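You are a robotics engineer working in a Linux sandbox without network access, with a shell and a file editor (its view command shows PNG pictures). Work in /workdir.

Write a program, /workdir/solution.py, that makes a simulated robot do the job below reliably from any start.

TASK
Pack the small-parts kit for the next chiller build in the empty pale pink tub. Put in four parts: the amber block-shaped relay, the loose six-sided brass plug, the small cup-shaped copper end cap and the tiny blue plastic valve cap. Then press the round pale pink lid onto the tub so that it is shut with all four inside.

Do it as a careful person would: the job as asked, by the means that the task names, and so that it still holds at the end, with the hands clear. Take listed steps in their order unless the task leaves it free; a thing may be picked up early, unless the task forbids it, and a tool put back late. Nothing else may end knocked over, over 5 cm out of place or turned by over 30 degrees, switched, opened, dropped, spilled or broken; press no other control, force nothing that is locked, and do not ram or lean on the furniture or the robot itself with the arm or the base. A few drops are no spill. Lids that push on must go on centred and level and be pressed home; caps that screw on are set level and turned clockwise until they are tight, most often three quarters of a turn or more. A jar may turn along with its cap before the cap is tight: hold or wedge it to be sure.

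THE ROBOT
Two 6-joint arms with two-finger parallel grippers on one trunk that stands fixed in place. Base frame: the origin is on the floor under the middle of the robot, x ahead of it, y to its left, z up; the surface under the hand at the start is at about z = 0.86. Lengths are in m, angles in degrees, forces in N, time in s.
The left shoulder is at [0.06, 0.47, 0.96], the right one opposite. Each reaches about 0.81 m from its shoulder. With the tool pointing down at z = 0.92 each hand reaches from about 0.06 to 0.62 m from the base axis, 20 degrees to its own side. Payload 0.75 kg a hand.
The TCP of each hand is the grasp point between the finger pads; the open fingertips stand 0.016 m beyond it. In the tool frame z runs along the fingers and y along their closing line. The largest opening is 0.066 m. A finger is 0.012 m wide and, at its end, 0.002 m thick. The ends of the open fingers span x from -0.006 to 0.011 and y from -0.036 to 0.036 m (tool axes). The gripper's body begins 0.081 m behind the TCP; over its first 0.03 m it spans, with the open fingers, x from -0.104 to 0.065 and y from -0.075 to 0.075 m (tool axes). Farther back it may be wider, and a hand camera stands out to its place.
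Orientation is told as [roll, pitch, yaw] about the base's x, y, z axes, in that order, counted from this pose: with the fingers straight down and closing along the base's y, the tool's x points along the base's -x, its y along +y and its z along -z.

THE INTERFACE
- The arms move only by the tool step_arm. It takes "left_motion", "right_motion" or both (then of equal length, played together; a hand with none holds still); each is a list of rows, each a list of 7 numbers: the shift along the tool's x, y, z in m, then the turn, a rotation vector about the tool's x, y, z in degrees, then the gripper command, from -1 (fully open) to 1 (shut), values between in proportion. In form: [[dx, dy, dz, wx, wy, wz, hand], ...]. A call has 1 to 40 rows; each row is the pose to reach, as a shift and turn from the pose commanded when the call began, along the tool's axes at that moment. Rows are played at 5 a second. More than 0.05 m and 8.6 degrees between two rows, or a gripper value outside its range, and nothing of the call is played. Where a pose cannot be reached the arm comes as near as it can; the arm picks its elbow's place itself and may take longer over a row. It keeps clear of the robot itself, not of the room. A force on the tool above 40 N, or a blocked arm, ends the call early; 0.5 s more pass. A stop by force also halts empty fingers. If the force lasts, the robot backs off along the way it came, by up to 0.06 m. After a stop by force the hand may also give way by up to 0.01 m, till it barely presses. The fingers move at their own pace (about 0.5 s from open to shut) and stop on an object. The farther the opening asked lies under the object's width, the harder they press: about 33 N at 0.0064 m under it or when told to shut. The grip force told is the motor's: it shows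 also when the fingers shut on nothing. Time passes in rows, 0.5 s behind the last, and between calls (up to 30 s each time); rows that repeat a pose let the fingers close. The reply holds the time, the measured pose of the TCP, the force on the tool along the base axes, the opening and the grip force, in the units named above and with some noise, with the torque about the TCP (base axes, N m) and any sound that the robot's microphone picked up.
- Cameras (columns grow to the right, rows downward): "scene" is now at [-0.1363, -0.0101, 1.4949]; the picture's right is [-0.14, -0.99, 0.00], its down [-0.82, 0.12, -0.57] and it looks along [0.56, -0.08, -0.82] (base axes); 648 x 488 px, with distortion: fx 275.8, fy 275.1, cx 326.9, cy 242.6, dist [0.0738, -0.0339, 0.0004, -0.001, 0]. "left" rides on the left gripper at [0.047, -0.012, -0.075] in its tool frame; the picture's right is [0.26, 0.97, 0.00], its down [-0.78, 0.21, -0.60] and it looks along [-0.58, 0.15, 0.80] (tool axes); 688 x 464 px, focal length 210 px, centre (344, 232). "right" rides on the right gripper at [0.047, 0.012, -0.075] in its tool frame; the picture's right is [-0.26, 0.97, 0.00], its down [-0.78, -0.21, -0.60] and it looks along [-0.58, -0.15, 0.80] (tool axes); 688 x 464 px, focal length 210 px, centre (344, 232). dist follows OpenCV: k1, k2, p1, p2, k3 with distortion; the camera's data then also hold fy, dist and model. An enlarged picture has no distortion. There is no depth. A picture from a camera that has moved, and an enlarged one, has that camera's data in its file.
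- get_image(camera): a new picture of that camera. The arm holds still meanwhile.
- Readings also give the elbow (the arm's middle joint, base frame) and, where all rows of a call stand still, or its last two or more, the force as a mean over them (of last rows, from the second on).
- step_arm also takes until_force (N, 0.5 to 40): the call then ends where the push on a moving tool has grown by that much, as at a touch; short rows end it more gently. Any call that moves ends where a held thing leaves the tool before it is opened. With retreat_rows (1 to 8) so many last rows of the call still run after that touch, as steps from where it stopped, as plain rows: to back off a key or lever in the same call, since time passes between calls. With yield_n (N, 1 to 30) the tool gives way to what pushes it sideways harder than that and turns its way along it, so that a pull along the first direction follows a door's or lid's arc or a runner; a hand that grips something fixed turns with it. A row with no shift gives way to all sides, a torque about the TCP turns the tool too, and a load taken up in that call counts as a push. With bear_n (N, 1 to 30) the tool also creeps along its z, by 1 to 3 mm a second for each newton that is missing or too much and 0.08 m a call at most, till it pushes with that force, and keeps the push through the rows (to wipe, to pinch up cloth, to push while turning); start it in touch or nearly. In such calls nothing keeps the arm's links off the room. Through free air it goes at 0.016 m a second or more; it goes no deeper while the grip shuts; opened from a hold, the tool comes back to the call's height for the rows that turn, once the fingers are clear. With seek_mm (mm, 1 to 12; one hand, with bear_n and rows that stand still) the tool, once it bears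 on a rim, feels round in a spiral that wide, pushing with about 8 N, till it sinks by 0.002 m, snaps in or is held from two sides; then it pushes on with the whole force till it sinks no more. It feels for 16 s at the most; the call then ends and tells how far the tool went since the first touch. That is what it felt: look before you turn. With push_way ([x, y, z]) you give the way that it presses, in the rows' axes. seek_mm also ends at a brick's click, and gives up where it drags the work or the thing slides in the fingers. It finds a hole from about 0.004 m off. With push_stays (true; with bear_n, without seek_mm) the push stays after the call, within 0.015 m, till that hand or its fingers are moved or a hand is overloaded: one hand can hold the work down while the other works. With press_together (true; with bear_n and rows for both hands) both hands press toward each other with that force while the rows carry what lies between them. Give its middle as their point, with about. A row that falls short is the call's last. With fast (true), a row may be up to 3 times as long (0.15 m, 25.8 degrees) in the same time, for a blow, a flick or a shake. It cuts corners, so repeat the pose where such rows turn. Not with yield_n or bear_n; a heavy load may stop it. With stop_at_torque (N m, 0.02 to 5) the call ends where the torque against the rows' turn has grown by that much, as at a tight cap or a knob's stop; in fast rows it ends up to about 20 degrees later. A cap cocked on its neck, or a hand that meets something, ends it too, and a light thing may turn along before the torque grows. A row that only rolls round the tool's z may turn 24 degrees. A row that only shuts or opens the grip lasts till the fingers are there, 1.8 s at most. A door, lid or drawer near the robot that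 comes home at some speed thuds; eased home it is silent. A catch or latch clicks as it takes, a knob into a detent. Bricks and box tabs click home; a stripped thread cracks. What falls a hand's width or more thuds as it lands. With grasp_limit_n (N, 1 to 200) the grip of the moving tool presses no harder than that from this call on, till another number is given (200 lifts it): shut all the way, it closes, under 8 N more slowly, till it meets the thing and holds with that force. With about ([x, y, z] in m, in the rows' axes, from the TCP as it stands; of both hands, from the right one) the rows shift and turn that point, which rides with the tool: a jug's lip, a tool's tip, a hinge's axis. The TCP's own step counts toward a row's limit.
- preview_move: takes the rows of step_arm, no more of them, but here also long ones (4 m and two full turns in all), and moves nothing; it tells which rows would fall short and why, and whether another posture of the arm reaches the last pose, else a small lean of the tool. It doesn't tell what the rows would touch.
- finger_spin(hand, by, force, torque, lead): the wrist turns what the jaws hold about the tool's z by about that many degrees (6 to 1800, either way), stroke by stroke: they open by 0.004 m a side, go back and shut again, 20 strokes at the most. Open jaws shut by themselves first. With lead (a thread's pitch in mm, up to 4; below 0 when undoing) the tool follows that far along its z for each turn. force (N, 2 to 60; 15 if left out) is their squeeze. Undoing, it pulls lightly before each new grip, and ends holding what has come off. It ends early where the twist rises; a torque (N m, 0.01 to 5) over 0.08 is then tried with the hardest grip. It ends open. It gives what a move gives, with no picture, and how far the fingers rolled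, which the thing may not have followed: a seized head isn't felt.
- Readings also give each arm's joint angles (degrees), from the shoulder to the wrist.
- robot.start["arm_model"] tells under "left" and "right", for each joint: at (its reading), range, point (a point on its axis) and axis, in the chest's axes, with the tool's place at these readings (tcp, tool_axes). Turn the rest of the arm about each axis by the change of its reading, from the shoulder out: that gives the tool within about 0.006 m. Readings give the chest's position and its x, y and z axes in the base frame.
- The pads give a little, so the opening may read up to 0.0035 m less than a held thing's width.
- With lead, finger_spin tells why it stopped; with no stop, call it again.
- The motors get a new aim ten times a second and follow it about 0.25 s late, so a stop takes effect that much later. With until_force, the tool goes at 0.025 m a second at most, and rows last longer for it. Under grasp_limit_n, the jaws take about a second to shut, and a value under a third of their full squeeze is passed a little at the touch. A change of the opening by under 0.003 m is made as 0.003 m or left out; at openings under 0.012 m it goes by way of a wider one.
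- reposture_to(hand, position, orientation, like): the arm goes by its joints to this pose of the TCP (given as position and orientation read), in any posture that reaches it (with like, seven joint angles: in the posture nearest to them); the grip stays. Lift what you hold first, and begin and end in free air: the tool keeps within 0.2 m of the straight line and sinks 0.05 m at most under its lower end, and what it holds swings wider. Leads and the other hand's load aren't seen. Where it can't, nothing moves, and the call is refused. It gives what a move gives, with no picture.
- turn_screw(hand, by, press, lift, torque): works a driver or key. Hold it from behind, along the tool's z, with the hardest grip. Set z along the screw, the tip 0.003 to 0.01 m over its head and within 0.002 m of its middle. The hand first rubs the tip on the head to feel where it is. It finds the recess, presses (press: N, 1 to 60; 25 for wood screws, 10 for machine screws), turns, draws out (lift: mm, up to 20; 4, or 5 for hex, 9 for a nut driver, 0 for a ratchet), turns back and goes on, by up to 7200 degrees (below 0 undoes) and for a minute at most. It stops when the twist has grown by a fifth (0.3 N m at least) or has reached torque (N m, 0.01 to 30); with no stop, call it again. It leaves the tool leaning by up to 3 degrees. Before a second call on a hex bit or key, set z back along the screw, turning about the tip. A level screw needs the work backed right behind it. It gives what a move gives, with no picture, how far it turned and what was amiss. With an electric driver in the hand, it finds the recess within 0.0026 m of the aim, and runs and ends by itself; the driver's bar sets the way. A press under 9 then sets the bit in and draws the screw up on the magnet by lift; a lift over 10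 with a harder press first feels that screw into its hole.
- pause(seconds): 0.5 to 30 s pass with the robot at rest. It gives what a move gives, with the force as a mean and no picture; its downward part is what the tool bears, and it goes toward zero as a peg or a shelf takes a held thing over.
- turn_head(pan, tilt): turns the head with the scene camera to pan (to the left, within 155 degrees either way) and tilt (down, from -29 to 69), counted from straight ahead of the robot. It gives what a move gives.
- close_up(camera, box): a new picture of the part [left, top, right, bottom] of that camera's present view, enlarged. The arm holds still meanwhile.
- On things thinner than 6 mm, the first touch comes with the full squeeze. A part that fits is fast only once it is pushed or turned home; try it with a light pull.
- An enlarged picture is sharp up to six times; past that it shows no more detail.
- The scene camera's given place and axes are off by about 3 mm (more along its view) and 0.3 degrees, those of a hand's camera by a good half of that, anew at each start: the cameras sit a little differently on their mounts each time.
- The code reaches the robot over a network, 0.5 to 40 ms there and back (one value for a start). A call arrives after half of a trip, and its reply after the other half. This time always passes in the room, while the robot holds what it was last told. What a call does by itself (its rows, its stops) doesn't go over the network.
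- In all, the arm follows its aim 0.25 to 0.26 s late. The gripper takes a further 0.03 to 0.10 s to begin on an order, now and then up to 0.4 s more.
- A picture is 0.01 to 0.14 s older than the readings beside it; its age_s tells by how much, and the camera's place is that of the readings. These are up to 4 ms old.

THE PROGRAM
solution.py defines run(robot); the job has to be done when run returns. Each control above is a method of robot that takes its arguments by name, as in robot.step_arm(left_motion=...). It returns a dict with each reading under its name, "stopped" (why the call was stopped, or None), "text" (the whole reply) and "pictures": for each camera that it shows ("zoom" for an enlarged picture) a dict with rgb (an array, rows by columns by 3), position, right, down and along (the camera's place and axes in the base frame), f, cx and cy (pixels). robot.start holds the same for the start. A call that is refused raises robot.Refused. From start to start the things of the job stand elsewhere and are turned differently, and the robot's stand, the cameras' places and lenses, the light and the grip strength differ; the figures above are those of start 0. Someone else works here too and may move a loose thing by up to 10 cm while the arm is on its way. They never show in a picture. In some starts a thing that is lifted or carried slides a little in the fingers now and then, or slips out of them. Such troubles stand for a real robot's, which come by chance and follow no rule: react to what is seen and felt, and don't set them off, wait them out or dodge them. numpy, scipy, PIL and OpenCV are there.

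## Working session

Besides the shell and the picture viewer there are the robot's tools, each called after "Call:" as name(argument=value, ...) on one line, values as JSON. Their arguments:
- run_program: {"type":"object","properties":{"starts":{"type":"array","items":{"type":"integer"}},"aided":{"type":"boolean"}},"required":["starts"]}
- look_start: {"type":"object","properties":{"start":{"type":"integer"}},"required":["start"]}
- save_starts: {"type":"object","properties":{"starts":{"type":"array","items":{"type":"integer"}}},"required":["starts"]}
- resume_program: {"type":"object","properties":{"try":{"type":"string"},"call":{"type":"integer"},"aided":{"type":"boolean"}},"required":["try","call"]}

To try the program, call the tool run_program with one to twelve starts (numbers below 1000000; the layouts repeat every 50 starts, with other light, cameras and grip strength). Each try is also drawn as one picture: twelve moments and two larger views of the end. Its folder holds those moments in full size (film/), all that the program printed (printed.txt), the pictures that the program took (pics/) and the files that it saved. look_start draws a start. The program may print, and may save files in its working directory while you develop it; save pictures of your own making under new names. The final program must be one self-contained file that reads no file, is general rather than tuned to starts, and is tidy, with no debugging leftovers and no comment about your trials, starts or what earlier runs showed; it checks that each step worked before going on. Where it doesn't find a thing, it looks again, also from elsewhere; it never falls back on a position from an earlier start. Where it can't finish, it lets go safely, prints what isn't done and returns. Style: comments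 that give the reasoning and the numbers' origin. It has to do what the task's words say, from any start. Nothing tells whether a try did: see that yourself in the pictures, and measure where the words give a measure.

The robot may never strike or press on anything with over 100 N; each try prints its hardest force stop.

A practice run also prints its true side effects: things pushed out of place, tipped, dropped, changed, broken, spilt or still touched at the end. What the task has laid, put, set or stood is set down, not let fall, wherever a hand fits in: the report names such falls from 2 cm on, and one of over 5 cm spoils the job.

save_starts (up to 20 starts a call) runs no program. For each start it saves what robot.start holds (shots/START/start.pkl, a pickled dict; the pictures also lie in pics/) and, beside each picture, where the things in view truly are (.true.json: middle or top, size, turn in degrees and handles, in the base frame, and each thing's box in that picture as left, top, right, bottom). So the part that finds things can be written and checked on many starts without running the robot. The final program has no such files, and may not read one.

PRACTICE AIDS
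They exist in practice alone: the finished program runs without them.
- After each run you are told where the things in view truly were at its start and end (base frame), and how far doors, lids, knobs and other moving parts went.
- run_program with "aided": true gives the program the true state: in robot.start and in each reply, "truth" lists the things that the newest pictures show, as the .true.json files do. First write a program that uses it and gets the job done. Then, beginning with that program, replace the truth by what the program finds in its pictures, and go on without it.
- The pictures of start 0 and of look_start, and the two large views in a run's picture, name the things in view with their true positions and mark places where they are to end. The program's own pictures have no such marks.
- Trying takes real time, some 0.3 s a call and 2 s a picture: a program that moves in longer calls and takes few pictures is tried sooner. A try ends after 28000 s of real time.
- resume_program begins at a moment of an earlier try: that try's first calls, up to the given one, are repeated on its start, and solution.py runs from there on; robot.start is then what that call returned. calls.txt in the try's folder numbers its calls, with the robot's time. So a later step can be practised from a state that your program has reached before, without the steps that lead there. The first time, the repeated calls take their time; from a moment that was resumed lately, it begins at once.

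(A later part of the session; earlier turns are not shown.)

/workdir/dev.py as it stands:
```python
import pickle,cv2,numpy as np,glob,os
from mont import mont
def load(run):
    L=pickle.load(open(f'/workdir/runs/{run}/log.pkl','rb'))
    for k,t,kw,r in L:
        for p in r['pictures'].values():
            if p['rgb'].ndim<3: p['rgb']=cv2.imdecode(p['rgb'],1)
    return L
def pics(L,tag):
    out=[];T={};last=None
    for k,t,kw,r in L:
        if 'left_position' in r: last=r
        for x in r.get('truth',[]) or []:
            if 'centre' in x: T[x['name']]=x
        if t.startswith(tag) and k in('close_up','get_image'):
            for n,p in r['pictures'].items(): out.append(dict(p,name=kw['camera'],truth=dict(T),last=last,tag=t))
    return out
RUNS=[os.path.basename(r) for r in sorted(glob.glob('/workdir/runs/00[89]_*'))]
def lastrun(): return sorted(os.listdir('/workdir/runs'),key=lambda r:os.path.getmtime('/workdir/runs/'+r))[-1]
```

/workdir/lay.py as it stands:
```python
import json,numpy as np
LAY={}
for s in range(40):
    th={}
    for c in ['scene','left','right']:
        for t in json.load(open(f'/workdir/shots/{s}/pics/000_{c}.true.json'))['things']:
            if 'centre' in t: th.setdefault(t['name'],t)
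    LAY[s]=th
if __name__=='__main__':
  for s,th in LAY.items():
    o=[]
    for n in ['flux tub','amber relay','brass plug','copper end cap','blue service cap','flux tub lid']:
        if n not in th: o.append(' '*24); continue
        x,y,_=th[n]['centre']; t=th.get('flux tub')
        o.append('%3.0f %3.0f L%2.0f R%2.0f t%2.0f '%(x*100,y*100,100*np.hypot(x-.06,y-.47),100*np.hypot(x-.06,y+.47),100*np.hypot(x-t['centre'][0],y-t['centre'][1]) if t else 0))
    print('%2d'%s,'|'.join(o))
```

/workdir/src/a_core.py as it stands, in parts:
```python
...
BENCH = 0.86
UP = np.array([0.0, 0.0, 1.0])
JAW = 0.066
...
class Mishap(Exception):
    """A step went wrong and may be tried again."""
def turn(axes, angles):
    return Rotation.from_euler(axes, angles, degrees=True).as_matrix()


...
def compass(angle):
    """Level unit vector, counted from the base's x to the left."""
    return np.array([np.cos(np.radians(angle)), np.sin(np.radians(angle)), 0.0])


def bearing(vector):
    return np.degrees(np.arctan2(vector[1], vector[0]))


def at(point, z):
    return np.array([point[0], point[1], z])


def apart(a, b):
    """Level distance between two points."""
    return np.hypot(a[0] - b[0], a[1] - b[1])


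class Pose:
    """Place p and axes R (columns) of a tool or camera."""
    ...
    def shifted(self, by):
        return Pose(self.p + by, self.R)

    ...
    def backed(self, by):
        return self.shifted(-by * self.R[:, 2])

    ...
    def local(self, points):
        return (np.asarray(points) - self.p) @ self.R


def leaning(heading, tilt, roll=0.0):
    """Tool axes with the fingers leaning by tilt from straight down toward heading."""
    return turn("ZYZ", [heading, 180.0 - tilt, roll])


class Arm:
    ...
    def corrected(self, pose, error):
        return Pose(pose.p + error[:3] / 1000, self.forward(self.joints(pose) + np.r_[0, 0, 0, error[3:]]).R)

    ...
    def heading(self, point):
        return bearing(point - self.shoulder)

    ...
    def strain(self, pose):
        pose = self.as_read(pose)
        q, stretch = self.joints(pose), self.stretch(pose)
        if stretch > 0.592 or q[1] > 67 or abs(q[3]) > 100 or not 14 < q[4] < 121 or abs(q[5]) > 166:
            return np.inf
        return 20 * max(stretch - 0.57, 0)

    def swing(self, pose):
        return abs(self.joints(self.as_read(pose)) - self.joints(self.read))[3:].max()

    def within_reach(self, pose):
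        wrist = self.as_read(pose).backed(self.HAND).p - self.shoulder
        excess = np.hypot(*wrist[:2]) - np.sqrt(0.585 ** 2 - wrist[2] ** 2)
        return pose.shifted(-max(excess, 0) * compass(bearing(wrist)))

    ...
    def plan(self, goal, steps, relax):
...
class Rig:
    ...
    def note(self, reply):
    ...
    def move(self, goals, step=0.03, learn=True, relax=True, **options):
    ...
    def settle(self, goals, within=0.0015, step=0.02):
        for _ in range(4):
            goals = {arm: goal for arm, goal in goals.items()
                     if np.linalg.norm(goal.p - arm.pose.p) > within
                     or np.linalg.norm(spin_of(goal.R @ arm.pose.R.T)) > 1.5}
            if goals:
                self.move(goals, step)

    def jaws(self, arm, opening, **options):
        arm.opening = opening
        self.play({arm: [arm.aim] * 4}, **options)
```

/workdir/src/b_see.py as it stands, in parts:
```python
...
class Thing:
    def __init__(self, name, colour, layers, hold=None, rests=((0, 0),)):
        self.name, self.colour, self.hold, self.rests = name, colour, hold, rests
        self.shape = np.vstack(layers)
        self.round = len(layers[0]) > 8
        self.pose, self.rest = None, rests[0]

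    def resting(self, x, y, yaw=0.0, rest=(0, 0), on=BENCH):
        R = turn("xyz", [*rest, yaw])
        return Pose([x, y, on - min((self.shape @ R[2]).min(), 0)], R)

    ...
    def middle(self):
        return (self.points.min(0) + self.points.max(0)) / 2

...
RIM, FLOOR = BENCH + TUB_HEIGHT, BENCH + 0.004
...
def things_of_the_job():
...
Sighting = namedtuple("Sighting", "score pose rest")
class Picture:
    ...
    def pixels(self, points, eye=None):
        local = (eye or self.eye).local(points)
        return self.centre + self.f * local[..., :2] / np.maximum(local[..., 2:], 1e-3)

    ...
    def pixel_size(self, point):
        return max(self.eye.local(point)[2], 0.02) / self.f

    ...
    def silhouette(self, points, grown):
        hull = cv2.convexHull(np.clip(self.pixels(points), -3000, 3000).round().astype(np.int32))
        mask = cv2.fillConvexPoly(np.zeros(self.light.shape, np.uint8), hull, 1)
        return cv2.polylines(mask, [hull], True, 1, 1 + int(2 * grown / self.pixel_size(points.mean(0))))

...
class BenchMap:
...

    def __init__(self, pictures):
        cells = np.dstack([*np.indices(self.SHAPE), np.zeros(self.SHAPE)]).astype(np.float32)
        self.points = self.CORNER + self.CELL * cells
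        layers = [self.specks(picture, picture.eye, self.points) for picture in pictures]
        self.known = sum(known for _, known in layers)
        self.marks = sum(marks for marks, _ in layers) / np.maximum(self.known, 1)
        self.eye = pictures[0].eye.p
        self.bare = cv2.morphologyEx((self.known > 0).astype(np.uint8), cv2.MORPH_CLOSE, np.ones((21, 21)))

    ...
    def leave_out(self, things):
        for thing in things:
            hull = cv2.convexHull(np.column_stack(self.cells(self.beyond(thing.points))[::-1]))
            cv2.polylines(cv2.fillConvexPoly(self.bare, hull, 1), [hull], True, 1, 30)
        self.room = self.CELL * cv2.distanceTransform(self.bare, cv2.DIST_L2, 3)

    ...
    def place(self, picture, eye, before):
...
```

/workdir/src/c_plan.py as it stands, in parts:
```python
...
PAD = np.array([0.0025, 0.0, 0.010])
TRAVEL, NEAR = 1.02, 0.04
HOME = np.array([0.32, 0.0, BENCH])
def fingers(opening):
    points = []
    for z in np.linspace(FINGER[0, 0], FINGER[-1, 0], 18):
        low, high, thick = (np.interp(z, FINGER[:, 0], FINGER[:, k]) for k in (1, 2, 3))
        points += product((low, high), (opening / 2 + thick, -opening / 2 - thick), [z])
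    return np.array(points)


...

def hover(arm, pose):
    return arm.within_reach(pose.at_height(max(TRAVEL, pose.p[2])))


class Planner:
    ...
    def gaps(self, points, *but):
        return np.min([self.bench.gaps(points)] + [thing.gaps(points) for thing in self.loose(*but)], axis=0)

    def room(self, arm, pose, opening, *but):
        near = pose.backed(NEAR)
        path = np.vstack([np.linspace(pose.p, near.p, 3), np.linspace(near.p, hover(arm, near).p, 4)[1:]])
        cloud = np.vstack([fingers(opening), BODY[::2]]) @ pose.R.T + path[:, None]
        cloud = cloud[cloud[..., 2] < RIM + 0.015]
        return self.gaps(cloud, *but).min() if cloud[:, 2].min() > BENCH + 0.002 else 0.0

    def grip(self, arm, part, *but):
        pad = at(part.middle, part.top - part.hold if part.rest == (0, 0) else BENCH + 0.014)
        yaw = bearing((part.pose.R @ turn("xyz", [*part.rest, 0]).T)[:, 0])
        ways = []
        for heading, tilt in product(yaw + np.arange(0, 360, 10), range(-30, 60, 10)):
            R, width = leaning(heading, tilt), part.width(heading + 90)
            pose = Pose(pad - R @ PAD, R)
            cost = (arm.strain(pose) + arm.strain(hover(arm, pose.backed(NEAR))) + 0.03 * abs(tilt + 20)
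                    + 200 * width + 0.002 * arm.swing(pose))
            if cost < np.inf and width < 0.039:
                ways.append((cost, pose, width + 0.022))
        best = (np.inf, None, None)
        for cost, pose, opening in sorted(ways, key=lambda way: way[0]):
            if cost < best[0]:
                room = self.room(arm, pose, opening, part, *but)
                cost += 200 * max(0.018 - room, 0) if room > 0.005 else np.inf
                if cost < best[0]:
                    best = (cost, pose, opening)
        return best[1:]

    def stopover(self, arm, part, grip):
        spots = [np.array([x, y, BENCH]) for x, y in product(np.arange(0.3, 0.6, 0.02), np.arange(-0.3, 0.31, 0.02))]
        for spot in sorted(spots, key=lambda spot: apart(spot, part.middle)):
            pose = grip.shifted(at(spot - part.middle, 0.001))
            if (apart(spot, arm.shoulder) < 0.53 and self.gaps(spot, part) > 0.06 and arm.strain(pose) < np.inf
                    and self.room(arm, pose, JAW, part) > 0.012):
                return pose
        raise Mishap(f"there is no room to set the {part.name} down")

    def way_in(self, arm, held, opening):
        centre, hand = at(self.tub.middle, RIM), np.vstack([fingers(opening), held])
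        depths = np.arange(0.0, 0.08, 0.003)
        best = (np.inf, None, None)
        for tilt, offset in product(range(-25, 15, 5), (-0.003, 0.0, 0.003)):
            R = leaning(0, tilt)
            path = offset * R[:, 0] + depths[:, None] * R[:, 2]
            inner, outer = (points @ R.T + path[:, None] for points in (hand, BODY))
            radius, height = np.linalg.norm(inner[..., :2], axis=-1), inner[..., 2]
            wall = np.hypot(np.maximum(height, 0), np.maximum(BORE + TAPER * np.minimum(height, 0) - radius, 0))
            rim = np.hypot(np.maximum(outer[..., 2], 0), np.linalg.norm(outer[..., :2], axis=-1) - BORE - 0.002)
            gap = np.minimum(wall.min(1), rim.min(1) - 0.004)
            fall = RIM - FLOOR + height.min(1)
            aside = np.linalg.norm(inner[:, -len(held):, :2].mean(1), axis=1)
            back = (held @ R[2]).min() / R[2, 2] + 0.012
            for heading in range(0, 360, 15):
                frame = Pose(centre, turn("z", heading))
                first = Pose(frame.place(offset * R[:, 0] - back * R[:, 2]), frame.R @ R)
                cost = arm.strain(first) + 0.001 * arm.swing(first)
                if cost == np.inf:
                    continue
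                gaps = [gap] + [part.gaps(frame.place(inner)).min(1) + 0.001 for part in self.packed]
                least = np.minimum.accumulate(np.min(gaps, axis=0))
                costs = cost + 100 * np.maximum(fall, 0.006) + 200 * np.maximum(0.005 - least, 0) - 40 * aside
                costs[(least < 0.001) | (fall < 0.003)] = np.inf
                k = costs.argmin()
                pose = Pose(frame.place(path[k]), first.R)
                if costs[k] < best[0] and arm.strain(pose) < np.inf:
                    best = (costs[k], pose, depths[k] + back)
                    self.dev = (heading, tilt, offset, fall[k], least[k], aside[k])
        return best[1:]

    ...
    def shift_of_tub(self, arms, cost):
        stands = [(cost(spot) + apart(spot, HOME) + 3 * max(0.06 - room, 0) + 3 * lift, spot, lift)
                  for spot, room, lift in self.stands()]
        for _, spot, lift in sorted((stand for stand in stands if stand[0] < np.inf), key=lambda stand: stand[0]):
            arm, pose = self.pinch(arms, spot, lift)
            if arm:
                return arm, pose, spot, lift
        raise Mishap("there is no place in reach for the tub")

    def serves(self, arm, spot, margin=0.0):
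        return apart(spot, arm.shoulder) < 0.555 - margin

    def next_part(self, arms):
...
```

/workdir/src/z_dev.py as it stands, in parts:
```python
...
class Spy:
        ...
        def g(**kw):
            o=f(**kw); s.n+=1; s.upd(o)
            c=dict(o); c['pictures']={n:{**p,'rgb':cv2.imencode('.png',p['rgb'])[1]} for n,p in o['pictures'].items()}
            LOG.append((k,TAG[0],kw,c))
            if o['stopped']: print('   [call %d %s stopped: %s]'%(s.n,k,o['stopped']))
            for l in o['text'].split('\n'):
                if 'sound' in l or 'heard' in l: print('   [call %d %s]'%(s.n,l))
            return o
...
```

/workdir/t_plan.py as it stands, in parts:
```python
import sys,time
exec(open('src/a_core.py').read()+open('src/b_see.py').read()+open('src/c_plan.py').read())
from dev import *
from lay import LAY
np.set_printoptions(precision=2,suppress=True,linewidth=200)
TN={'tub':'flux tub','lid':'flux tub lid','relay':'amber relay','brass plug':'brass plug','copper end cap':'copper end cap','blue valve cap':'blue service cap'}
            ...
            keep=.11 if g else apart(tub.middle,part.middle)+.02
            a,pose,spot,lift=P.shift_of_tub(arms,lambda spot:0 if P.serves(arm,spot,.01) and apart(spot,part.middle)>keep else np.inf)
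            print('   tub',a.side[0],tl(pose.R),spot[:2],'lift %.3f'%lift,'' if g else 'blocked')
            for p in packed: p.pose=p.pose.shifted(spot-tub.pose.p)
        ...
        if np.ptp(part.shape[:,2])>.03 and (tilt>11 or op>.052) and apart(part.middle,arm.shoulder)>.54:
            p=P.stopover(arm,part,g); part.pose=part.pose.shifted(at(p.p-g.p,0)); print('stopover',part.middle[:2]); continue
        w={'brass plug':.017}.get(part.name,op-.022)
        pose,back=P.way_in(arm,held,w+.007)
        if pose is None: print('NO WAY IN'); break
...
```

View /workdir/v/a.png

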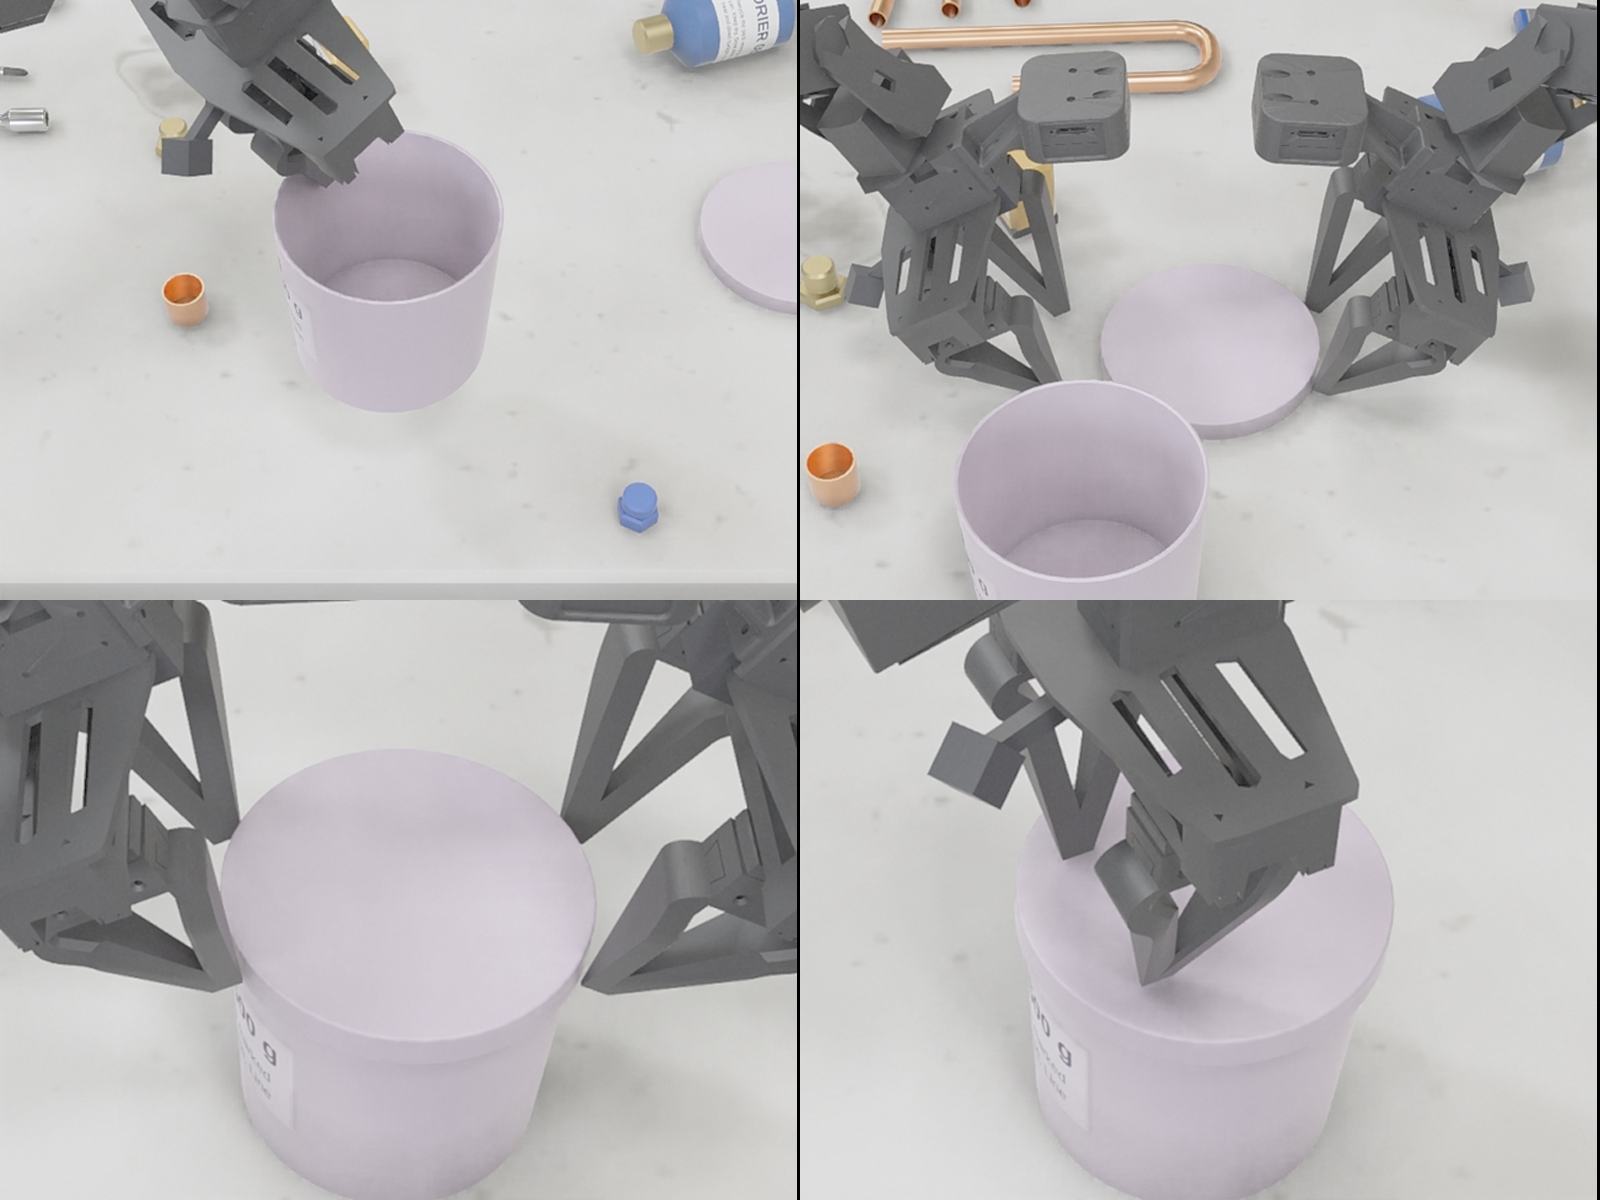

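```bash
cd /workdir && python3 - <<'EOF'
s=open('src/c_plan.py').read()
s=s.replace('''            pose = Pose(pad - R @ PAD, R)
''','''            pose = Pose(pad + 0.007 * part.big * compass(heading) - R @ PAD, R)
''')
s=s.replace("0.03 * abs(tilt + 20)","0.03 * abs(tilt + (10 if part.big else 20))")
old=s[s.index("    def stopover("):s.index("    def way_in(")]
new='''    def stopover(self, arm, part, grip):
        spots = [np.array([x, y, BENCH]) for x, y in product(np.arange(0.28, 0.6, 0.02), np.arange(-0.34, 0.35, 0.02))]
        for spot in sorted(spots, key=lambda spot: apart(spot, part.middle)):
            if apart(spot, arm.shoulder) < 0.53 and self.gaps(spot, part) > 0.05:
                for R in (turn("z", swing) for swing in (0, 30, -30, 60, -60)):
                    pose = Pose(spot + R @ (grip.p - at(part.middle, BENCH - 0.001)), R @ grip.R)
                    if arm.strain(pose) < np.inf and self.room(arm, pose, 0.055, part) > 0.012:
                        return pose
        raise Mishap(f"there is no room to set the {part.name} down")

'''
s=s.replace(old,new)
s=s.replace("def way_in(self, arm, held, opening):\n        centre, hand = at(self.tub.middle, RIM), np.vstack([fingers(opening), held])",
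"def way_in(self, arm, part, grip, opening):\n        held = grip.local(part.points)\n        centre, hand = at(self.tub.middle, RIM), np.vstack([fingers(opening), held])")
s=s.replace("            aside = np.linalg.norm(inner[:, -len(held):, :2].mean(1), axis=1)\n","            aside = inner[:, -len(held):].mean(1) * [1, 1, 0]\n")
s=s.replace("cost = arm.strain(first) + 0.001 * arm.swing(first)","cost = arm.strain(first) + 0.001 * arm.swing(first) + 0.04 * part.big * abs(tilt - tilt_of(grip))")
s=s.replace("gaps = [gap] + [part.gaps(frame.place(inner)).min(1) + 0.001 for part in self.packed]","gaps = [gap] + [other.gaps(frame.place(inner)).min(1) + 0.002 for other in self.packed]")
s=s.replace(" - 40 * aside\n","\n                costs += (100 if part.big else 20) * (aside @ frame.R[0] / 2 - np.linalg.norm(aside, axis=1))\n")
s=s.replace("least < 0.001","least < 0.002").replace("least[k], aside[k])","least[k], np.linalg.norm(aside[k]), bearing(frame.R @ aside[k])/1000)")
s=s.replace('''def hover(arm, pose):''','''def tilt_of(pose):
    return -np.degrees(np.arcsin(pose.R[2, 0]))


def hover(arm, pose):''')
open('src/c_plan.py','w').write(s)
b=open('src/b_see.py').read()
b=b.replace("        self.round = len(layers[0]) > 8\n","        self.round, self.big = len(layers[0]) > 8, np.ptp(self.shape, axis=0).max() > 0.04\n")
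open('src/b_see.py','w').write(b)
t=open('t_plan.py').read()
t=t.replace("P.way_in(arm,held,w+.007)","P.way_in(arm,part,g,w+.005)")
t=t.replace("part.pose=part.pose.shifted(at(p.p-g.p,0));","part.pose=Pose(p.place(g.local(part.pose.p))-.001*UP,p.R@g.R.T@part.pose.R);")
t=t.replace("precision=2","precision=0").replace("spot[:2],'lift","spot[:2]*100,'lift").replace("part.middle[:2])","part.middle[:2]*100)")
open('t_plan.py','w').write(t)
EOF
python3 t_plan.py 0 1 2 3 4 5 6 7 8 9 10 11
```

```text
-- 0
   tub r   42/ 30 [36. -7.] lift 0.012 blocked
   relay  r   33/ 40 w 35 room 9 stopover [ 46. -14.]
   relay  r  -97/-10 w 26 room 25 in (345, -10, 0.003) [ 16.   3.  20. 165.]
   tub r   53/ 10 [32. -7.] lift 0.012 blocked
   brass  r   80/ 10 w 26 room 13 in (120, -15, 0.0) [  5.   3.  23. -60.]
   tub r   57/ 10 [35.  1.] lift 0.012 
   copper l -160/-20 w 24 room 28 in (195, -15, 0.0) [18.  2. 18. 15.]
   tub l  -58/ 10 [35. -1.] lift 0.012 
   blue v r  110/-20 w 20 room 19 in (225, -25, 0.0) [23.  2. 28. 45.]
   9.2s
-- 1
   tub l  -38/ 30 [36. -8.] lift 0.012 
   relay  r -123/-30 w 36 room 19 stopover [ 46. -14.]
   relay  r    7/-10 w 26 room 25 in (0, -10, 0.003) [ 16.   3.  20. 180.]
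   tub l  -61/ 30 [44.  8.] lift 0.012 
   brass  l -140/-20 w 26 room 22 in (195, -15, 0.0) [ 5.  2. 20. 15.]
   copper l  120/-20 w 24 room 20 in (150, -15, 0.0) [ 21.   2.  17. -30.]
   blue v l -160/-20 w 20 room 29 in (105, -25, 0.0) [ 23.   2.  28. -75.]
   7.1s
-- 2
   relay  r   94/ 20 w 35 room 10 stopover [ 46. -14.]
   relay  r  -66/-10 w 26 room 27 in (0, -10, 0.003) [ 16.   3.  20. 180.]
   tub r   52/ 10 [36.  2.] lift 0.012 
   brass  l  170/-20 w 26 room 18 in (180, -15, 0.0) [ 5.  2. 20. -0.]
   copper l  170/-20 w 24 room 35 in (180, -10, 0.0) [22.  2. 12. -0.]
   tub l  -56/ 10 [32.  0.] lift 0.012 
   blue v r  110/-20 w 20 room 34 in (255, -25, 0.0) [23.  2. 28. 75.]
   7.2s
-- 3
   tub l  -79/ 10 [32.  0.] lift 0.012 
   relay  l  119/-30 w 32 room 37 stopover [44. 12.]
   relay  l   29/-10 w 26 room 38 in (45, -10, 0.003) [  16.    3.   20. -135.]
   brass  l -140/-20 w 26 room 49 in (195, -20, -0.003) [ 7.  2. 23. 15.]
   copper l -150/-20 w 24 room 18 in (195, -15, 0.0) [24.  2. 16. 15.]
   blue v r  160/-20 w 20 room 20 in (285, -20, 0.0) [ 19.   2.  24. 105.]
   6.1s
-- 4
   relay  l -161/-10 w 36 room 6 stopover [50. 20.]
   relay  l  -61/  0 w 26 room 19 in (45, -10, 0.003) [  15.    3.   21. -135.]
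   brass  l -140/-20 w 26 room 36 in (210, -15, 0.0) [ 5.  3. 20. 30.]
   copper l   40/-20 w 24 room 21 in (210, -10, 0.0) [22.  2. 12. 30.]
   blue v l -180/-20 w 20 room 21 in (210, -15, 0.0) [22.  2. 17. 30.]
   5.5s
-- 5
   tub r   47/ 30 [42. -7.] lift 0.012 
   relay  r   66/ 30 w 26 room 10 stopover [ 38. -18.]
   relay  r   66/  0 w 26 room 27 in (315, -10, 0.003) [ 15.   3.  21. 135.]
   tub r   18/ 10 [38.  3.] lift 0.012 
   brass  l  120/-20 w 26 room 28 in (150, -15, 0.0) [  5.   3.  20. -30.]
   copper l  170/-20 w 24 room 25 in (90, -15, 0.0) [ 21.   2.  17. -90.]
   blue v l  160/-20 w 20 room 21 in (60, -25, 0.0) [  23.    2.   28. -120.]
   7.0s
-- 6
   tub l  -88/ 40 [39. 17.] lift 0.033 
   brass  l -140/-30 w 26 room 27 in (345, -15, 0.0) [  6.   3.  18. 165.]
   copper l -120/-20 w 24 room 41 in (225, -10, 0.0) [16.  2. 13. 45.]
   blue v l -180/-20 w 20 room 160 in (75, -15, 0.0) [  13.    2.   20. -105.]
   MISHAP no hand can get at the parts that are left
   7.5s
-- 7
   tub r   51/ 10 [35.  1.] lift 0.012 
   relay  l  178/-30 w 26 room 22 in (60, -15, 0.003) [  10.    2.   24. -120.]
   brass  l  -60/-20 w 26 room 33 in (195, -15, 0.0) [ 5.  3. 20. 15.]
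   copper l  110/-30 w 24 room 18 in (180, -15, 0.0) [22.  2. 16.  0.]
   tub l  -58/ 10 [35. -1.] lift 0.012 
   blue v r   60/-20 w 20 room 24 in (285, -15, 0.0) [ 13.   2.  20. 105.]
   5.9s
-- 8
   tub l  -47/ 10 [32.  0.] lift 0.012 
   relay  l -133/-10 w 26 room 56 in (45, -10, 0.003) [  16.    3.   20. -135.]
   brass  l  -70/-20 w 26 room 20 in (195, -20, -0.003) [ 7.  2. 23. 15.]
   copper l -130/-20 w 24 room 63 in (195, -15, 0.0) [24.  2. 16. 15.]
   blue v r  -90/-20 w 20 room 40 in (285, -20, 0.0) [ 19.   2.  24. 105.]
   5.3s
-- 9
   tub r    8/ 20 [32.  3.] lift 0.034 
   relay  l  169/-10 w 26 room 15 in (30, -10, 0.003) [  16.    3.   20. -150.]
   brass  l -180/-30 w 26 room 18 in (210, -20, 0.0) [ 9.  3. 24. 30.]
   tub l  -59/ 10 [35.  9.] lift 0.012 blocked
   copper l  -30/ 10 w 24 room 9 in (210, -10, 0.0) [17.  2. 13. 30.]
   tub l  -53/ 10 [35. -1.] lift 0.012 
   blue v r  130/-20 w 20 room 23 in (285, -25, 0.0) [ 23.   2.  28. 105.]
   7.2s
-- 10
   tub r   44/ 40 [32.  0.] lift 0.012 
   relay  l -137/-10 w 26 room 24 in (45, -10, 0.003) [  16.    3.   20. -135.]
   brass  l  170/-20 w 26 room 48 in (195, -20, -0.003) [ 7.  2. 23. 15.]
   copper l -130/-20 w 24 room 52 in (195, -15, 0.0) [24.  2. 16. 15.]
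   blue v r -110/-20 w 20 room 21 in (285, -20, 0.0) [ 19.   2.  24. 105.]
   5.3s
-- 11
   relay  l   91/-10 w 36 room 15 stopover [34.  2.]
   relay  l  141/-10 w 26 room 17 in (45, -10, 0.003) [  16.    3.   20. -135.]
   brass  l -130/-20 w 26 room 18 in (225, -15, 0.0) [ 5.  2. 20. 45.]
   copper l -110/-20 w 24 room 18 in (225, -10, 0.0) [22.  2. 12. 45.]
   blue v l -180/-20 w 20 room 107 in (225, -25, 0.0) [23.  2. 28. 45.]
   5.3s
```

```bash
cd /workdir && python3 - <<'EOF'
s=open('src/c_plan.py').read()
s=s.replace("pad + 0.007 * part.big * compass(heading) - R @ PAD","pad + 0.007 * (part.big and width < 0.029) * compass(heading) - R @ PAD")
s=s.replace("< 0.555 - margin","< 0.57 - margin")
s=s.replace("cost(spot) + apart(spot, HOME) + 3 * max(0.06 - room, 0) + 3 * lift, spot, lift)","cost(spot) + apart(spot, HOME) + 3 * max(0.06 - room, 0) + 3 * lift, spot, lift)")
open('src/c_plan.py','w').write(s)
t=open('t_plan.py').read()
t=t.replace("P.serves(arm,spot,.01)","P.serves(arm,spot,.025)")
open('t_plan.py','w').write(t)
EOF
cat > src/d_job.py <<'EOF'


TILES = [np.array([x, y, BENCH]) for x in (0.28, 0.43, 0.58) for y in (-0.23, 0.0, 0.23)]
GRIP = 14


class Job:
    def __init__(self, robot):
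        self.robot, self.rig = robot, Rig(robot)
        self.tub, self.lid, *self.parts = things_of_the_job()
        self.packed = []
        self.holding = None
        self.scene = self.bench = self.plan = None

    # ---- looking

    def view(self, point, half=0.17):
        (u, v), w = self.scene.pixels(point), half / self.scene.pixel_size(point)
        box = [int(u - w), int(v - 0.75 * w), int(u + w), int(v + 0.75 * w)]
        return Picture(self.robot.close_up(camera="scene", box=box)["pictures"]["zoom"])

    def sight(self, arm):
        picture = Picture(self.robot.get_image(camera=arm.side)["pictures"][arm.side])
        mount = Pose(arm.read.local(picture.eye.p), arm.read.R.T @ picture.eye.R)

        def eye(error):
            tool = arm.corrected(arm.read, error)
            return Pose(tool.place(mount.p), tool.R @ mount.R)

        error = self.bench.place(picture, eye, arm.error)
        dev("sight", arm, error, self.bench)
        if error is not None:
            arm.error = error
        picture.eye = eye(arm.error)
        return picture

    def seen_at(self, thing, sighting):
        dev("seen", thing, sighting)
        if thing is self.tub and self.packed:
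            for part in self.packed:
                part.pose = part.pose.shifted(sighting.pose.p - self.tub_was)
        thing.pose, thing.rest = sighting.pose, sighting.rest
        if thing is self.tub:
            self.tub_was = thing.pose.p

    def find(self, picture, thing, within=None):
        behind = self.tub.points if thing is self.lid and self.tub.pose else None
        if within is None:
            return picture.find(thing, thing.rests, behind=behind)
        return picture.find(thing, [thing.rest], thing.middle, within, behind=behind)

    def search(self, things, pictures):
        for thing in things:
            best = max((self.find(picture, thing) for picture in pictures), key=lambda sighting: sighting.score)
            if best.score > (0.4 if thing.colour == "pink" else 0.6):
                self.seen_at(thing, best)
        return [thing for thing in things if thing.pose is None]

    def survey(self):
        self.park()
        self.rig.note(self.robot.turn_head(pan=0, tilt=48))
        self.scene = Picture(self.robot.get_image(camera="scene")["pictures"]["scene"])
        tiles, things = [self.view(point) for point in TILES], [self.tub, self.lid, *self.parts]
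        self.search(things, tiles)
        self.bench = BenchMap(tiles)
        self.bench.leave_out([thing for thing in things if thing.pose])
        self.plan = Planner(self.bench, self.tub, self.lid, self.parts, self.packed)
        for arm in self.rig.arms:
            for x, y in (0.32, 0.27), (0.38, 0.2):
                point = np.array([x, y * arm.sign, TRAVEL])
                self.rig.move({arm: Pose(point, leaning(arm.heading(point), -15))})
                self.sight(arm)
                if arm.error.any():
                    break

    def review(self):
        self.park()
        whole = self.view(np.array([0.42, 0.0, BENCH]), 0.36)
        missing = []
        for thing in (self.tub, self.lid, *self.parts):
            if thing in self.packed or self.holding and thing is self.holding.part:
                continue
            if thing.pose and self.find(whole, thing, 0.012).score < 0.3:
                cover = self.tub.pose and thing is not self.tub and whole.silhouette(self.tub.points, 0.015)
                u, v = np.clip(whole.pixels(thing.middle), 0, np.array(whole.light.shape[::-1]) - 1).astype(int)
                if not isinstance(cover, np.ndarray) or not cover[v, u]:
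                    thing.pose = None
            if thing.pose is None:
                missing.append(thing)
        if missing:
            dev("missing", missing)
            missing = self.search(missing, [self.view(point) for point in TILES])
        for arm, (x, y) in product(self.rig.arms, ((0.3, 0.0), (0.5, 0.05), (0.5, 0.25))):
            if missing:
                point = np.array([x, y * arm.sign, TRAVEL + 0.02])
                self.park(arm)
                self.travel(arm, Pose(point, leaning(arm.heading(point), 0)))
                missing = self.search(missing, [self.sight(arm)])
        self.park()
        if missing:
            raise Mishap(f"the {missing[0].name} is nowhere to be seen")

    def spot(self, arm, thing):
        sighting = self.find(self.sight(arm), thing, 0.02)
        if sighting.score < 0.3:
            dev("weak", thing, sighting)
            sighting = self.find(self.view(thing.middle), thing, 0.02)
        if sighting.score < 0.3:
            name, thing.pose = thing.name, None
            raise Mishap(f"the {name} is not where it was")
        self.seen_at(thing, sighting)

    # ---- moving

    def rise(self, arms):
        low = {arm: hover(arm, arm.pose) for arm in arms if arm.pose.p[2] < TRAVEL - 0.015}
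        if low:
            self.rig.move(low)

    def travel(self, arm, pose):
        self.rise([arm])
        self.rig.move({arm: hover(arm, pose)}, 0.04)

    def park(self, *but):
        goals = {arm: Pose([0.3, 0.5 * arm.sign, 1.08], leaning(-30 * arm.sign, 0))
                 for arm in self.rig.arms if arm not in but}
        goals = {arm: goal for arm, goal in goals.items() if np.linalg.norm(goal.p - arm.pose.p) > 0.03}
        if goals:
            self.rise(goals)
            self.rig.move(goals, 0.045, learn=False)

    def close_in(self, arm, thing, goal, back):
        self.travel(arm, goal.backed(back))
        self.rig.move({arm: goal.backed(back)}, 0.02)
        before = thing.middle
        self.spot(arm, thing)
        goal = goal.shifted(at(thing.middle - before, 0))
        self.rig.settle({arm: goal.backed(back)})
        self.rig.move({arm: goal}, 0.01, learn=False)
        dev("arrived", arm, goal)
        if np.linalg.norm(goal.p - arm.pose.p) > 0.008:
            raise Mishap(f"the hand is held up at the {thing.name}")
        return goal

    # ---- the tub

    def move_tub(self, cost):
        arm, pinch, spot, lift = self.plan.shift_of_tub(self.rig.arms, cost)
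        dev("move_tub", arm, pinch, spot, lift)
        arm.opening, before = 0.04, self.tub.middle
        self.travel(arm, pinch.backed(NEAR))
        self.spot(arm, self.tub)
        pinch = self.close_in(arm, self.tub, pinch.shifted(self.tub.middle - before), NEAR)
        self.rig.jaws(arm, 0.0, grasp_limit_n=15)
        if not 0.0005 < arm.width < 0.008:
            raise Mishap("the fingers have missed the tub's wall")
        there = pinch.shifted(spot - self.tub.pose.p)
        self.rig.move({arm: pinch.shifted(lift * UP)}, 0.012, learn=False)
        self.rig.move({arm: there.shifted(lift * UP)}, 0.02, learn=False)
        self.rig.move({arm: there.shifted(-0.002 * UP)}, 0.008, learn=False)
        self.seen_at(self.tub, Sighting(1.0, self.tub.resting(*spot[:2]), (0, 0)))
        self.rig.jaws(arm, 0.03)
        self.rig.move({arm: there.backed(NEAR)}, 0.02)

    # ---- the parts

    def take(self, arm, part):
        grip, arm.opening = self.plan.grip(arm, part)
        self.travel(arm, grip.backed(NEAR))
        self.spot(arm, part)
        grip, opening = self.plan.grip(arm, part)
        if grip is None:
            raise Mishap(f"there is no room to take the {part.name}")
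        arm.opening = opening
        grip = self.close_in(arm, part, grip, NEAR)
        self.rig.settle({arm: grip}, 0.002, 0.01)
        self.rig.jaws(arm, 0.0, grasp_limit_n=GRIP)
        dev("shut", arm, part)
        if arm.width < 0.012:
            raise Mishap(f"the fingers have missed the {part.name}")
        self.holding = Hold(arm, part, arm.pose)
        self.rig.move({arm: grip.backed(NEAR)}, 0.015, learn=False)

    def set_down(self):
        arm, part, grip = self.holding
        there = self.plan.stopover(arm, part, grip)
        dev("set_down", arm, there)
        self.travel(arm, there.backed(NEAR))
        self.rig.move({arm: there.backed(NEAR)}, 0.02)
        self.sight(arm)
        self.rig.move({arm: there}, 0.01, learn=False)
        self.rig.jaws(arm, arm.width + 0.02)
        part.pose = Pose(at(there.place(grip.local(part.pose.p)), part.pose.p[2]), there.R @ grip.R.T @ part.pose.R)
        self.holding = None
        self.rig.move({arm: there.backed(NEAR)}, 0.02)

    def put_in(self):
        arm, part, grip = self.holding
        opening = arm.width + 0.007
        for again in (False, True):
            if again:
                self.spot(arm, self.tub)
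            inside, back = self.plan.way_in(arm, part, grip, opening)
            if inside is None:
                return self.set_down()
            if not again:
                self.travel(arm, inside.backed(back))
        dev("way_in", self.plan)
        inside = self.close_in(arm, self.tub, inside, back)
        self.rig.jaws(arm, opening)
        self.holding = None
        dev("released", self, part)
        self.rig.move({arm: inside.backed(0.025)}, 0.01, learn=False)
        self.rig.jaws(arm, opening + 0.01)
        self.rig.move({arm: inside.backed(back)}, 0.015, learn=False)
        part.pose = part.resting(*inside.place(grip.local(part.middle))[:2], on=FLOOR)
        self.packed.append(part)
        self.rig.jaws(arm, JAW)
        picture = self.sight(arm)
        for other in self.packed:
            sighting = picture.find(other, other.rests, self.tub.middle, 0.045, on=FLOOR)
            dev("inside", other, sighting)
            if sighting.score > 0.4:
                self.seen_at(other, sighting)

    def pack(self):
        if not self.holding:
            arm, part = self.plan.next_part(self.rig.arms)
            blocked = self.plan.grip(arm, part)[0] is None
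            if blocked or not self.plan.serves(arm, self.tub.middle):
                keep = apart(self.tub.middle, part.middle) + 0.02 if blocked else 0.11
                return self.move_tub(lambda spot: 0 if self.plan.serves(arm, spot, 0.025)
                                     and apart(spot, part.middle) > keep else np.inf)
            self.take(arm, part)
        arm, part, grip = self.holding
        if part.big and (tilt_of(grip) > 15 or arm.width > 0.029) and apart(part.middle, arm.shoulder) > 0.54:
            self.set_down()
        else:
            self.put_in()

    def recover(self):
        for arm in self.rig.arms:
            arm.force = np.zeros(3)
            if self.holding and arm is self.holding.arm and arm.width < 0.012:
                self.holding.part.pose, self.holding = None, None
            if arm.pose.p[2] < TRAVEL - 0.015:
                if arm.opening == 0 and not self.holding:
                    self.rig.jaws(arm, 0.03)
                back = (RIM + 0.05 - arm.pose.p[2]) if self.tub.pose and apart(arm.pose.p, self.tub.middle) < 0.04 else NEAR
                self.rig.move({arm: arm.within_reach(arm.pose.backed(back))}, 0.015, learn=False)

    def work(self):
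        self.survey()
        for _ in range(30):
            try:
                self.review()
                if len(self.packed) < len(self.parts):
                    self.pack()
                else:
                    return
            except Mishap as mishap:
                print("Trying again:", mishap)
                self.recover()


Hold = namedtuple("Hold", "arm part grip")


def run(robot):
    Job(robot).work()
EOF
cat > src/z_dev.py <<'EOF'

# ---- development harness
import pickle,time
np.set_printoptions(precision=1,suppress=True,linewidth=200)
LOG=[]; TAG=['']; SPY=[]
TN={'tub':'flux tub','lid':'flux tub lid','relay':'amber relay','brass plug':'brass plug','copper end cap':'copper end cap','blue valve cap':'blue service cap'}
def _tl(p):
    h=bearing(p.R[:,1])-90; return '%s h%.0f t%.0f'%(p.p*1000,(h+180)%360-180,tilt_of(p))
def _tr(th):
    t=SPY[0].truth.get(TN.get(th.name)); return '' if not t else ' | true %s tilt %s yaw %s'%(np.array(t['centre'])*1000,t['tilt'],t['yaw'])
def dev(k,*a):
    o=a
    if k=='sight':
        d=getattr(a[2],'dev',None); a[2].dev=None; o=(a[0].side,'FAILED' if a[1] is None else a[1],'' if d is None else '%d/%d'%(d[2],d[1]))
    elif k in('seen','weak','inside'):
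        s=a[1]; o=(a[0].name,'%.2f'%s.score)+(() if s.pose is None else ((s.pose.place(a[0].shape).min(0)+s.pose.place(a[0].shape).max(0))*500,'' if a[0].round else 'yaw %.0f'%bearing(s.pose.R[:,0]),'' if s.rest==(0,0) else s.rest))+(_tr(a[0]),)
    elif k=='missing': o=[t.name for t in a[0]]
    elif k=='arrived': o=(a[0].side,_tl(a[1]),'miss',(a[0].pose.p-a[1].p)*1000)
    elif k=='move_tub': o=(a[0].side,_tl(a[1]),'to',a[2]*1000,'%.3f'%a[3])
    elif k=='set_down': o=(a[0].side,_tl(a[1]))
    elif k=='shut': o=(a[0].side,a[1].name,'width',a[0].width)
    elif k=='way_in': o=(a[0].dev[:3],np.array(a[0].dev[3:])*1000)
    elif k=='released': o=(a[1].name,)
    print('%3d %5.0fs %-8s'%(SPY[0].n,SPY[0].clock,k),*o)
class Spy:
    def __init__(s,r): s.r=r; s.start=r.start; s.Refused=r.Refused; s.n=0; s.clock=0; LOG.append(('start','',{},r.start)); s.truth={}; s.upd(r.start); SPY.append(s)
    def upd(s,o):
        s.clock=o.get('clock',s.clock)
        for t in o.get('truth',[]) or []:
            if 'centre' in t: s.truth[t['name']]=t
    def __getattr__(s,k):
        f=getattr(s.r,k)
        def g(**kw):
            o=f(**kw); s.n+=1; s.upd(o)
            c=dict(o); c['pictures']={n:{**p,'rgb':cv2.imencode('.jpg',p['rgb'],[1,97,cv2.IMWRITE_JPEG_SAMPLING_FACTOR,cv2.IMWRITE_JPEG_SAMPLING_FACTOR_444])[1]} for n,p in o['pictures'].items()}
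            LOG.append((k,TAG[0],kw,c))
            if o['stopped']: print('   [call %d %s stopped: %s]'%(s.n,k,o['stopped']))
            if o.get('heard'): print('   [call %d heard %s]'%(s.n,o['heard']))
            return o
        return g
_run=run
def run(robot):
    try: _run(Spy(robot))
    finally: pickle.dump(LOG,open('log.pkl','wb')); print('cpu %.0f'%time.process_time())
EOF
cat > build.sh <<'EOF'
cd /workdir && cat src/a_core.py src/b_see.py src/c_plan.py src/d_job.py src/z_dev.py $1 > solution.py && python3 -c "import solution"
EOF
sh build.sh; df -h /workdir | tail -1
```

```text
/dev/vda        252G  2.1G   80G   3% /
```

Call:
run_program(starts=[3], aided=true)

```text
start 3: the program ran to its end; ended at 277 s after 157 calls; force stops 0; side effects: none; picture: runs/013_start3/film.png
truly, at the start (base frame, m): amber relay middle [0.559, 0.077, 0.882], turned -151.0 degrees; brass plug middle [0.497, 0.18, 0.871], turned -65.0 degrees; flux tub middle [0.44, 0.04, 0.907], turned -175.0 degrees; blue service cap middle [0.235, -0.091, 0.87], turned -176.0 degrees; copper end cap middle [0.366, 0.156, 0.871], turned 99.0 degrees; flux tub lid middle [0.42, -0.2, 0.866], turned -90.0 degrees; filter drier middle [0.595, -0.177, 0.888], turned -160.0 degrees
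truly, at the end (base frame, m): amber relay middle [0.342, 0.007, 0.881], turned 47.0 degrees; flux tub top [0.327, 0.0, 0.864], turned -177.0 degrees; brass plug middle [0.312, -0.021, 0.875], turned 114.0 degrees; flux tub middle [0.327, 0.0, 0.907], turned -177.0 degrees; blue service cap middle [0.295, 0.0, 0.874], turned -54.0 degrees; copper end cap middle [0.313, 0.018, 0.875], turned 27.0 degrees; nut driver middle [0.51, 0.38, 0.875], turned -86.0 degrees; sponge middle [0.55, -0.57, 0.876]; insulating tape middle [0.52, 0.65, 0.869], turned -90.0 degrees; cross screwdriver middle [0.57, 0.39, 0.875], turned -93.0 degrees; test card middle [0.57, -0.41, 0.86], turned -87.0 degrees; flux tub lid middle [0.42, -0.2, 0.866], turned -90.0 degrees; measuring jug middle [0.6, -0.75, 0.932], turned -90.0 degrees; adjustable spanner middle [0.645, 0.38, 0.868], turned -84.0 degrees; rubber stamp middle [0.69, -0.41, 0.899], turned -90.0 degrees; fin brush middle [0.69, -0.57, 0.877], turned -85.0 degrees
3.2 882.5] h-150 t-20 miss [ 0.1 -0.3  0.6]
112   187s shut     left copper end cap width 0.0224
117   202s sight    left [-1.5  3.3  4.7 -1.7 -0.1  0.6] 68/75
117   202s seen     tub 0.66 [322.2  -0.8 907. ]    | true [325.  -1. 907.] tilt 0 yaw -178.0
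117   202s way_in   (45, -25, 0.003) [  47.     4.5   19.4 -131.6]
120   205s sight    left [-1.   2.   4.6 -1.8  0.3  0.5] 61/64
120   205s seen     tub 0.53 [322.   -1.3 907. ]    | true [325.  -1. 907.] tilt 0 yaw -178.0
121   208s arrived  left [312.9 -10.4 933.5] h45 t-25 miss [-0.8  0.7 -1.1]
122   210s released copper end cap
127   216s sight    left [-0.9  1.7  4.7 -1.9  0.3  0.5] 62/71
127   216s inside   relay 0.48 [323.8  -8.2 888.2] yaw 45   | true [341.   6. 881.] tilt 90 yaw 96.0
127   216s seen     relay 0.48 [323.8  -8.2 888.2] yaw 45   | true [341.   6. 881.] tilt 90 yaw 96.0
127   216s inside   brass plug 0.30 [307.2 -21.5 875. ]    | true [311. -21. 875.] tilt 0 yaw 113.0
127   216s inside   copper end cap 0.23 [312.2  14.8 875.5]    | true [312.  18. 875.] tilt 90 yaw 26.0
132   229s sight    right [-3.2 -3.2 -5.4  2.7  0.3 -2.6] 59/63
132   229s seen     blue valve cap 0.98 [232.4 -91.4 870. ]    | true [235. -91. 870.] tilt 0 yaw -176.0
135   234s sight    right [-3.5 -5.3 -6.   2.8 -0.1 -2.7] 23/23
135   234s seen     blue valve cap 0.98 [232.5 -91.7 870. ]    | true [235. -91. 870.] tilt 0 yaw -176.0
137   237s arrived  right [227.3 -89.3 881.5] h156 t-20 miss [ 0.1  0.8 -0.3]
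138   240s shut     right blue valve cap width 0.0185
143   254s sight    right [-3.8 -1.7  0.7  2.  -1.  -2.4] 42/43
143   254s seen     tub 0.67 [321.6  -0.7 907. ]    | true [325.  -1. 907.] tilt 0 yaw -178.0
143   254s way_in   (315, -25, 0.0) [ 23.    2.2  28.4 133. ]
146   258s sight    right [-3.1 -0.5  0.6  1.9 -0.8 -2.3] 31/35
146   258s seen     tub 0.67 [321.9  -0.  907. ]    | true [325.  -1. 907.] tilt 0 yaw -178.0
148   262s arrived  right [306.6  15.2 907.8] h-45 t-25 miss [ 0.8 -0.3  0.9]
149   264s released blue valve cap
154   271s sight    right [-2.8 -0.9  0.8  2.1 -0.8 -2.3] 49/56
154   271s inside   relay 0.35 [340.9   9.  888.2] yaw 44   | true [342.   7. 881.] tilt 90 yaw 47.0
154   271s inside   brass plug 0.35 [308.6 -21.3 875. ]    | true [312. -21. 875.] tilt 0 yaw 114.0
154   271s inside   copper end cap 0.17 [309.4  20.  875.5]    | true [313.  18. 875.] tilt 90 yaw 27.0
154   271s inside   blue valve cap 0.34 [292.8  -1.3 874. ]    | true [295.   0. 874.] tilt 90 yaw -54.0
cpu 32
```

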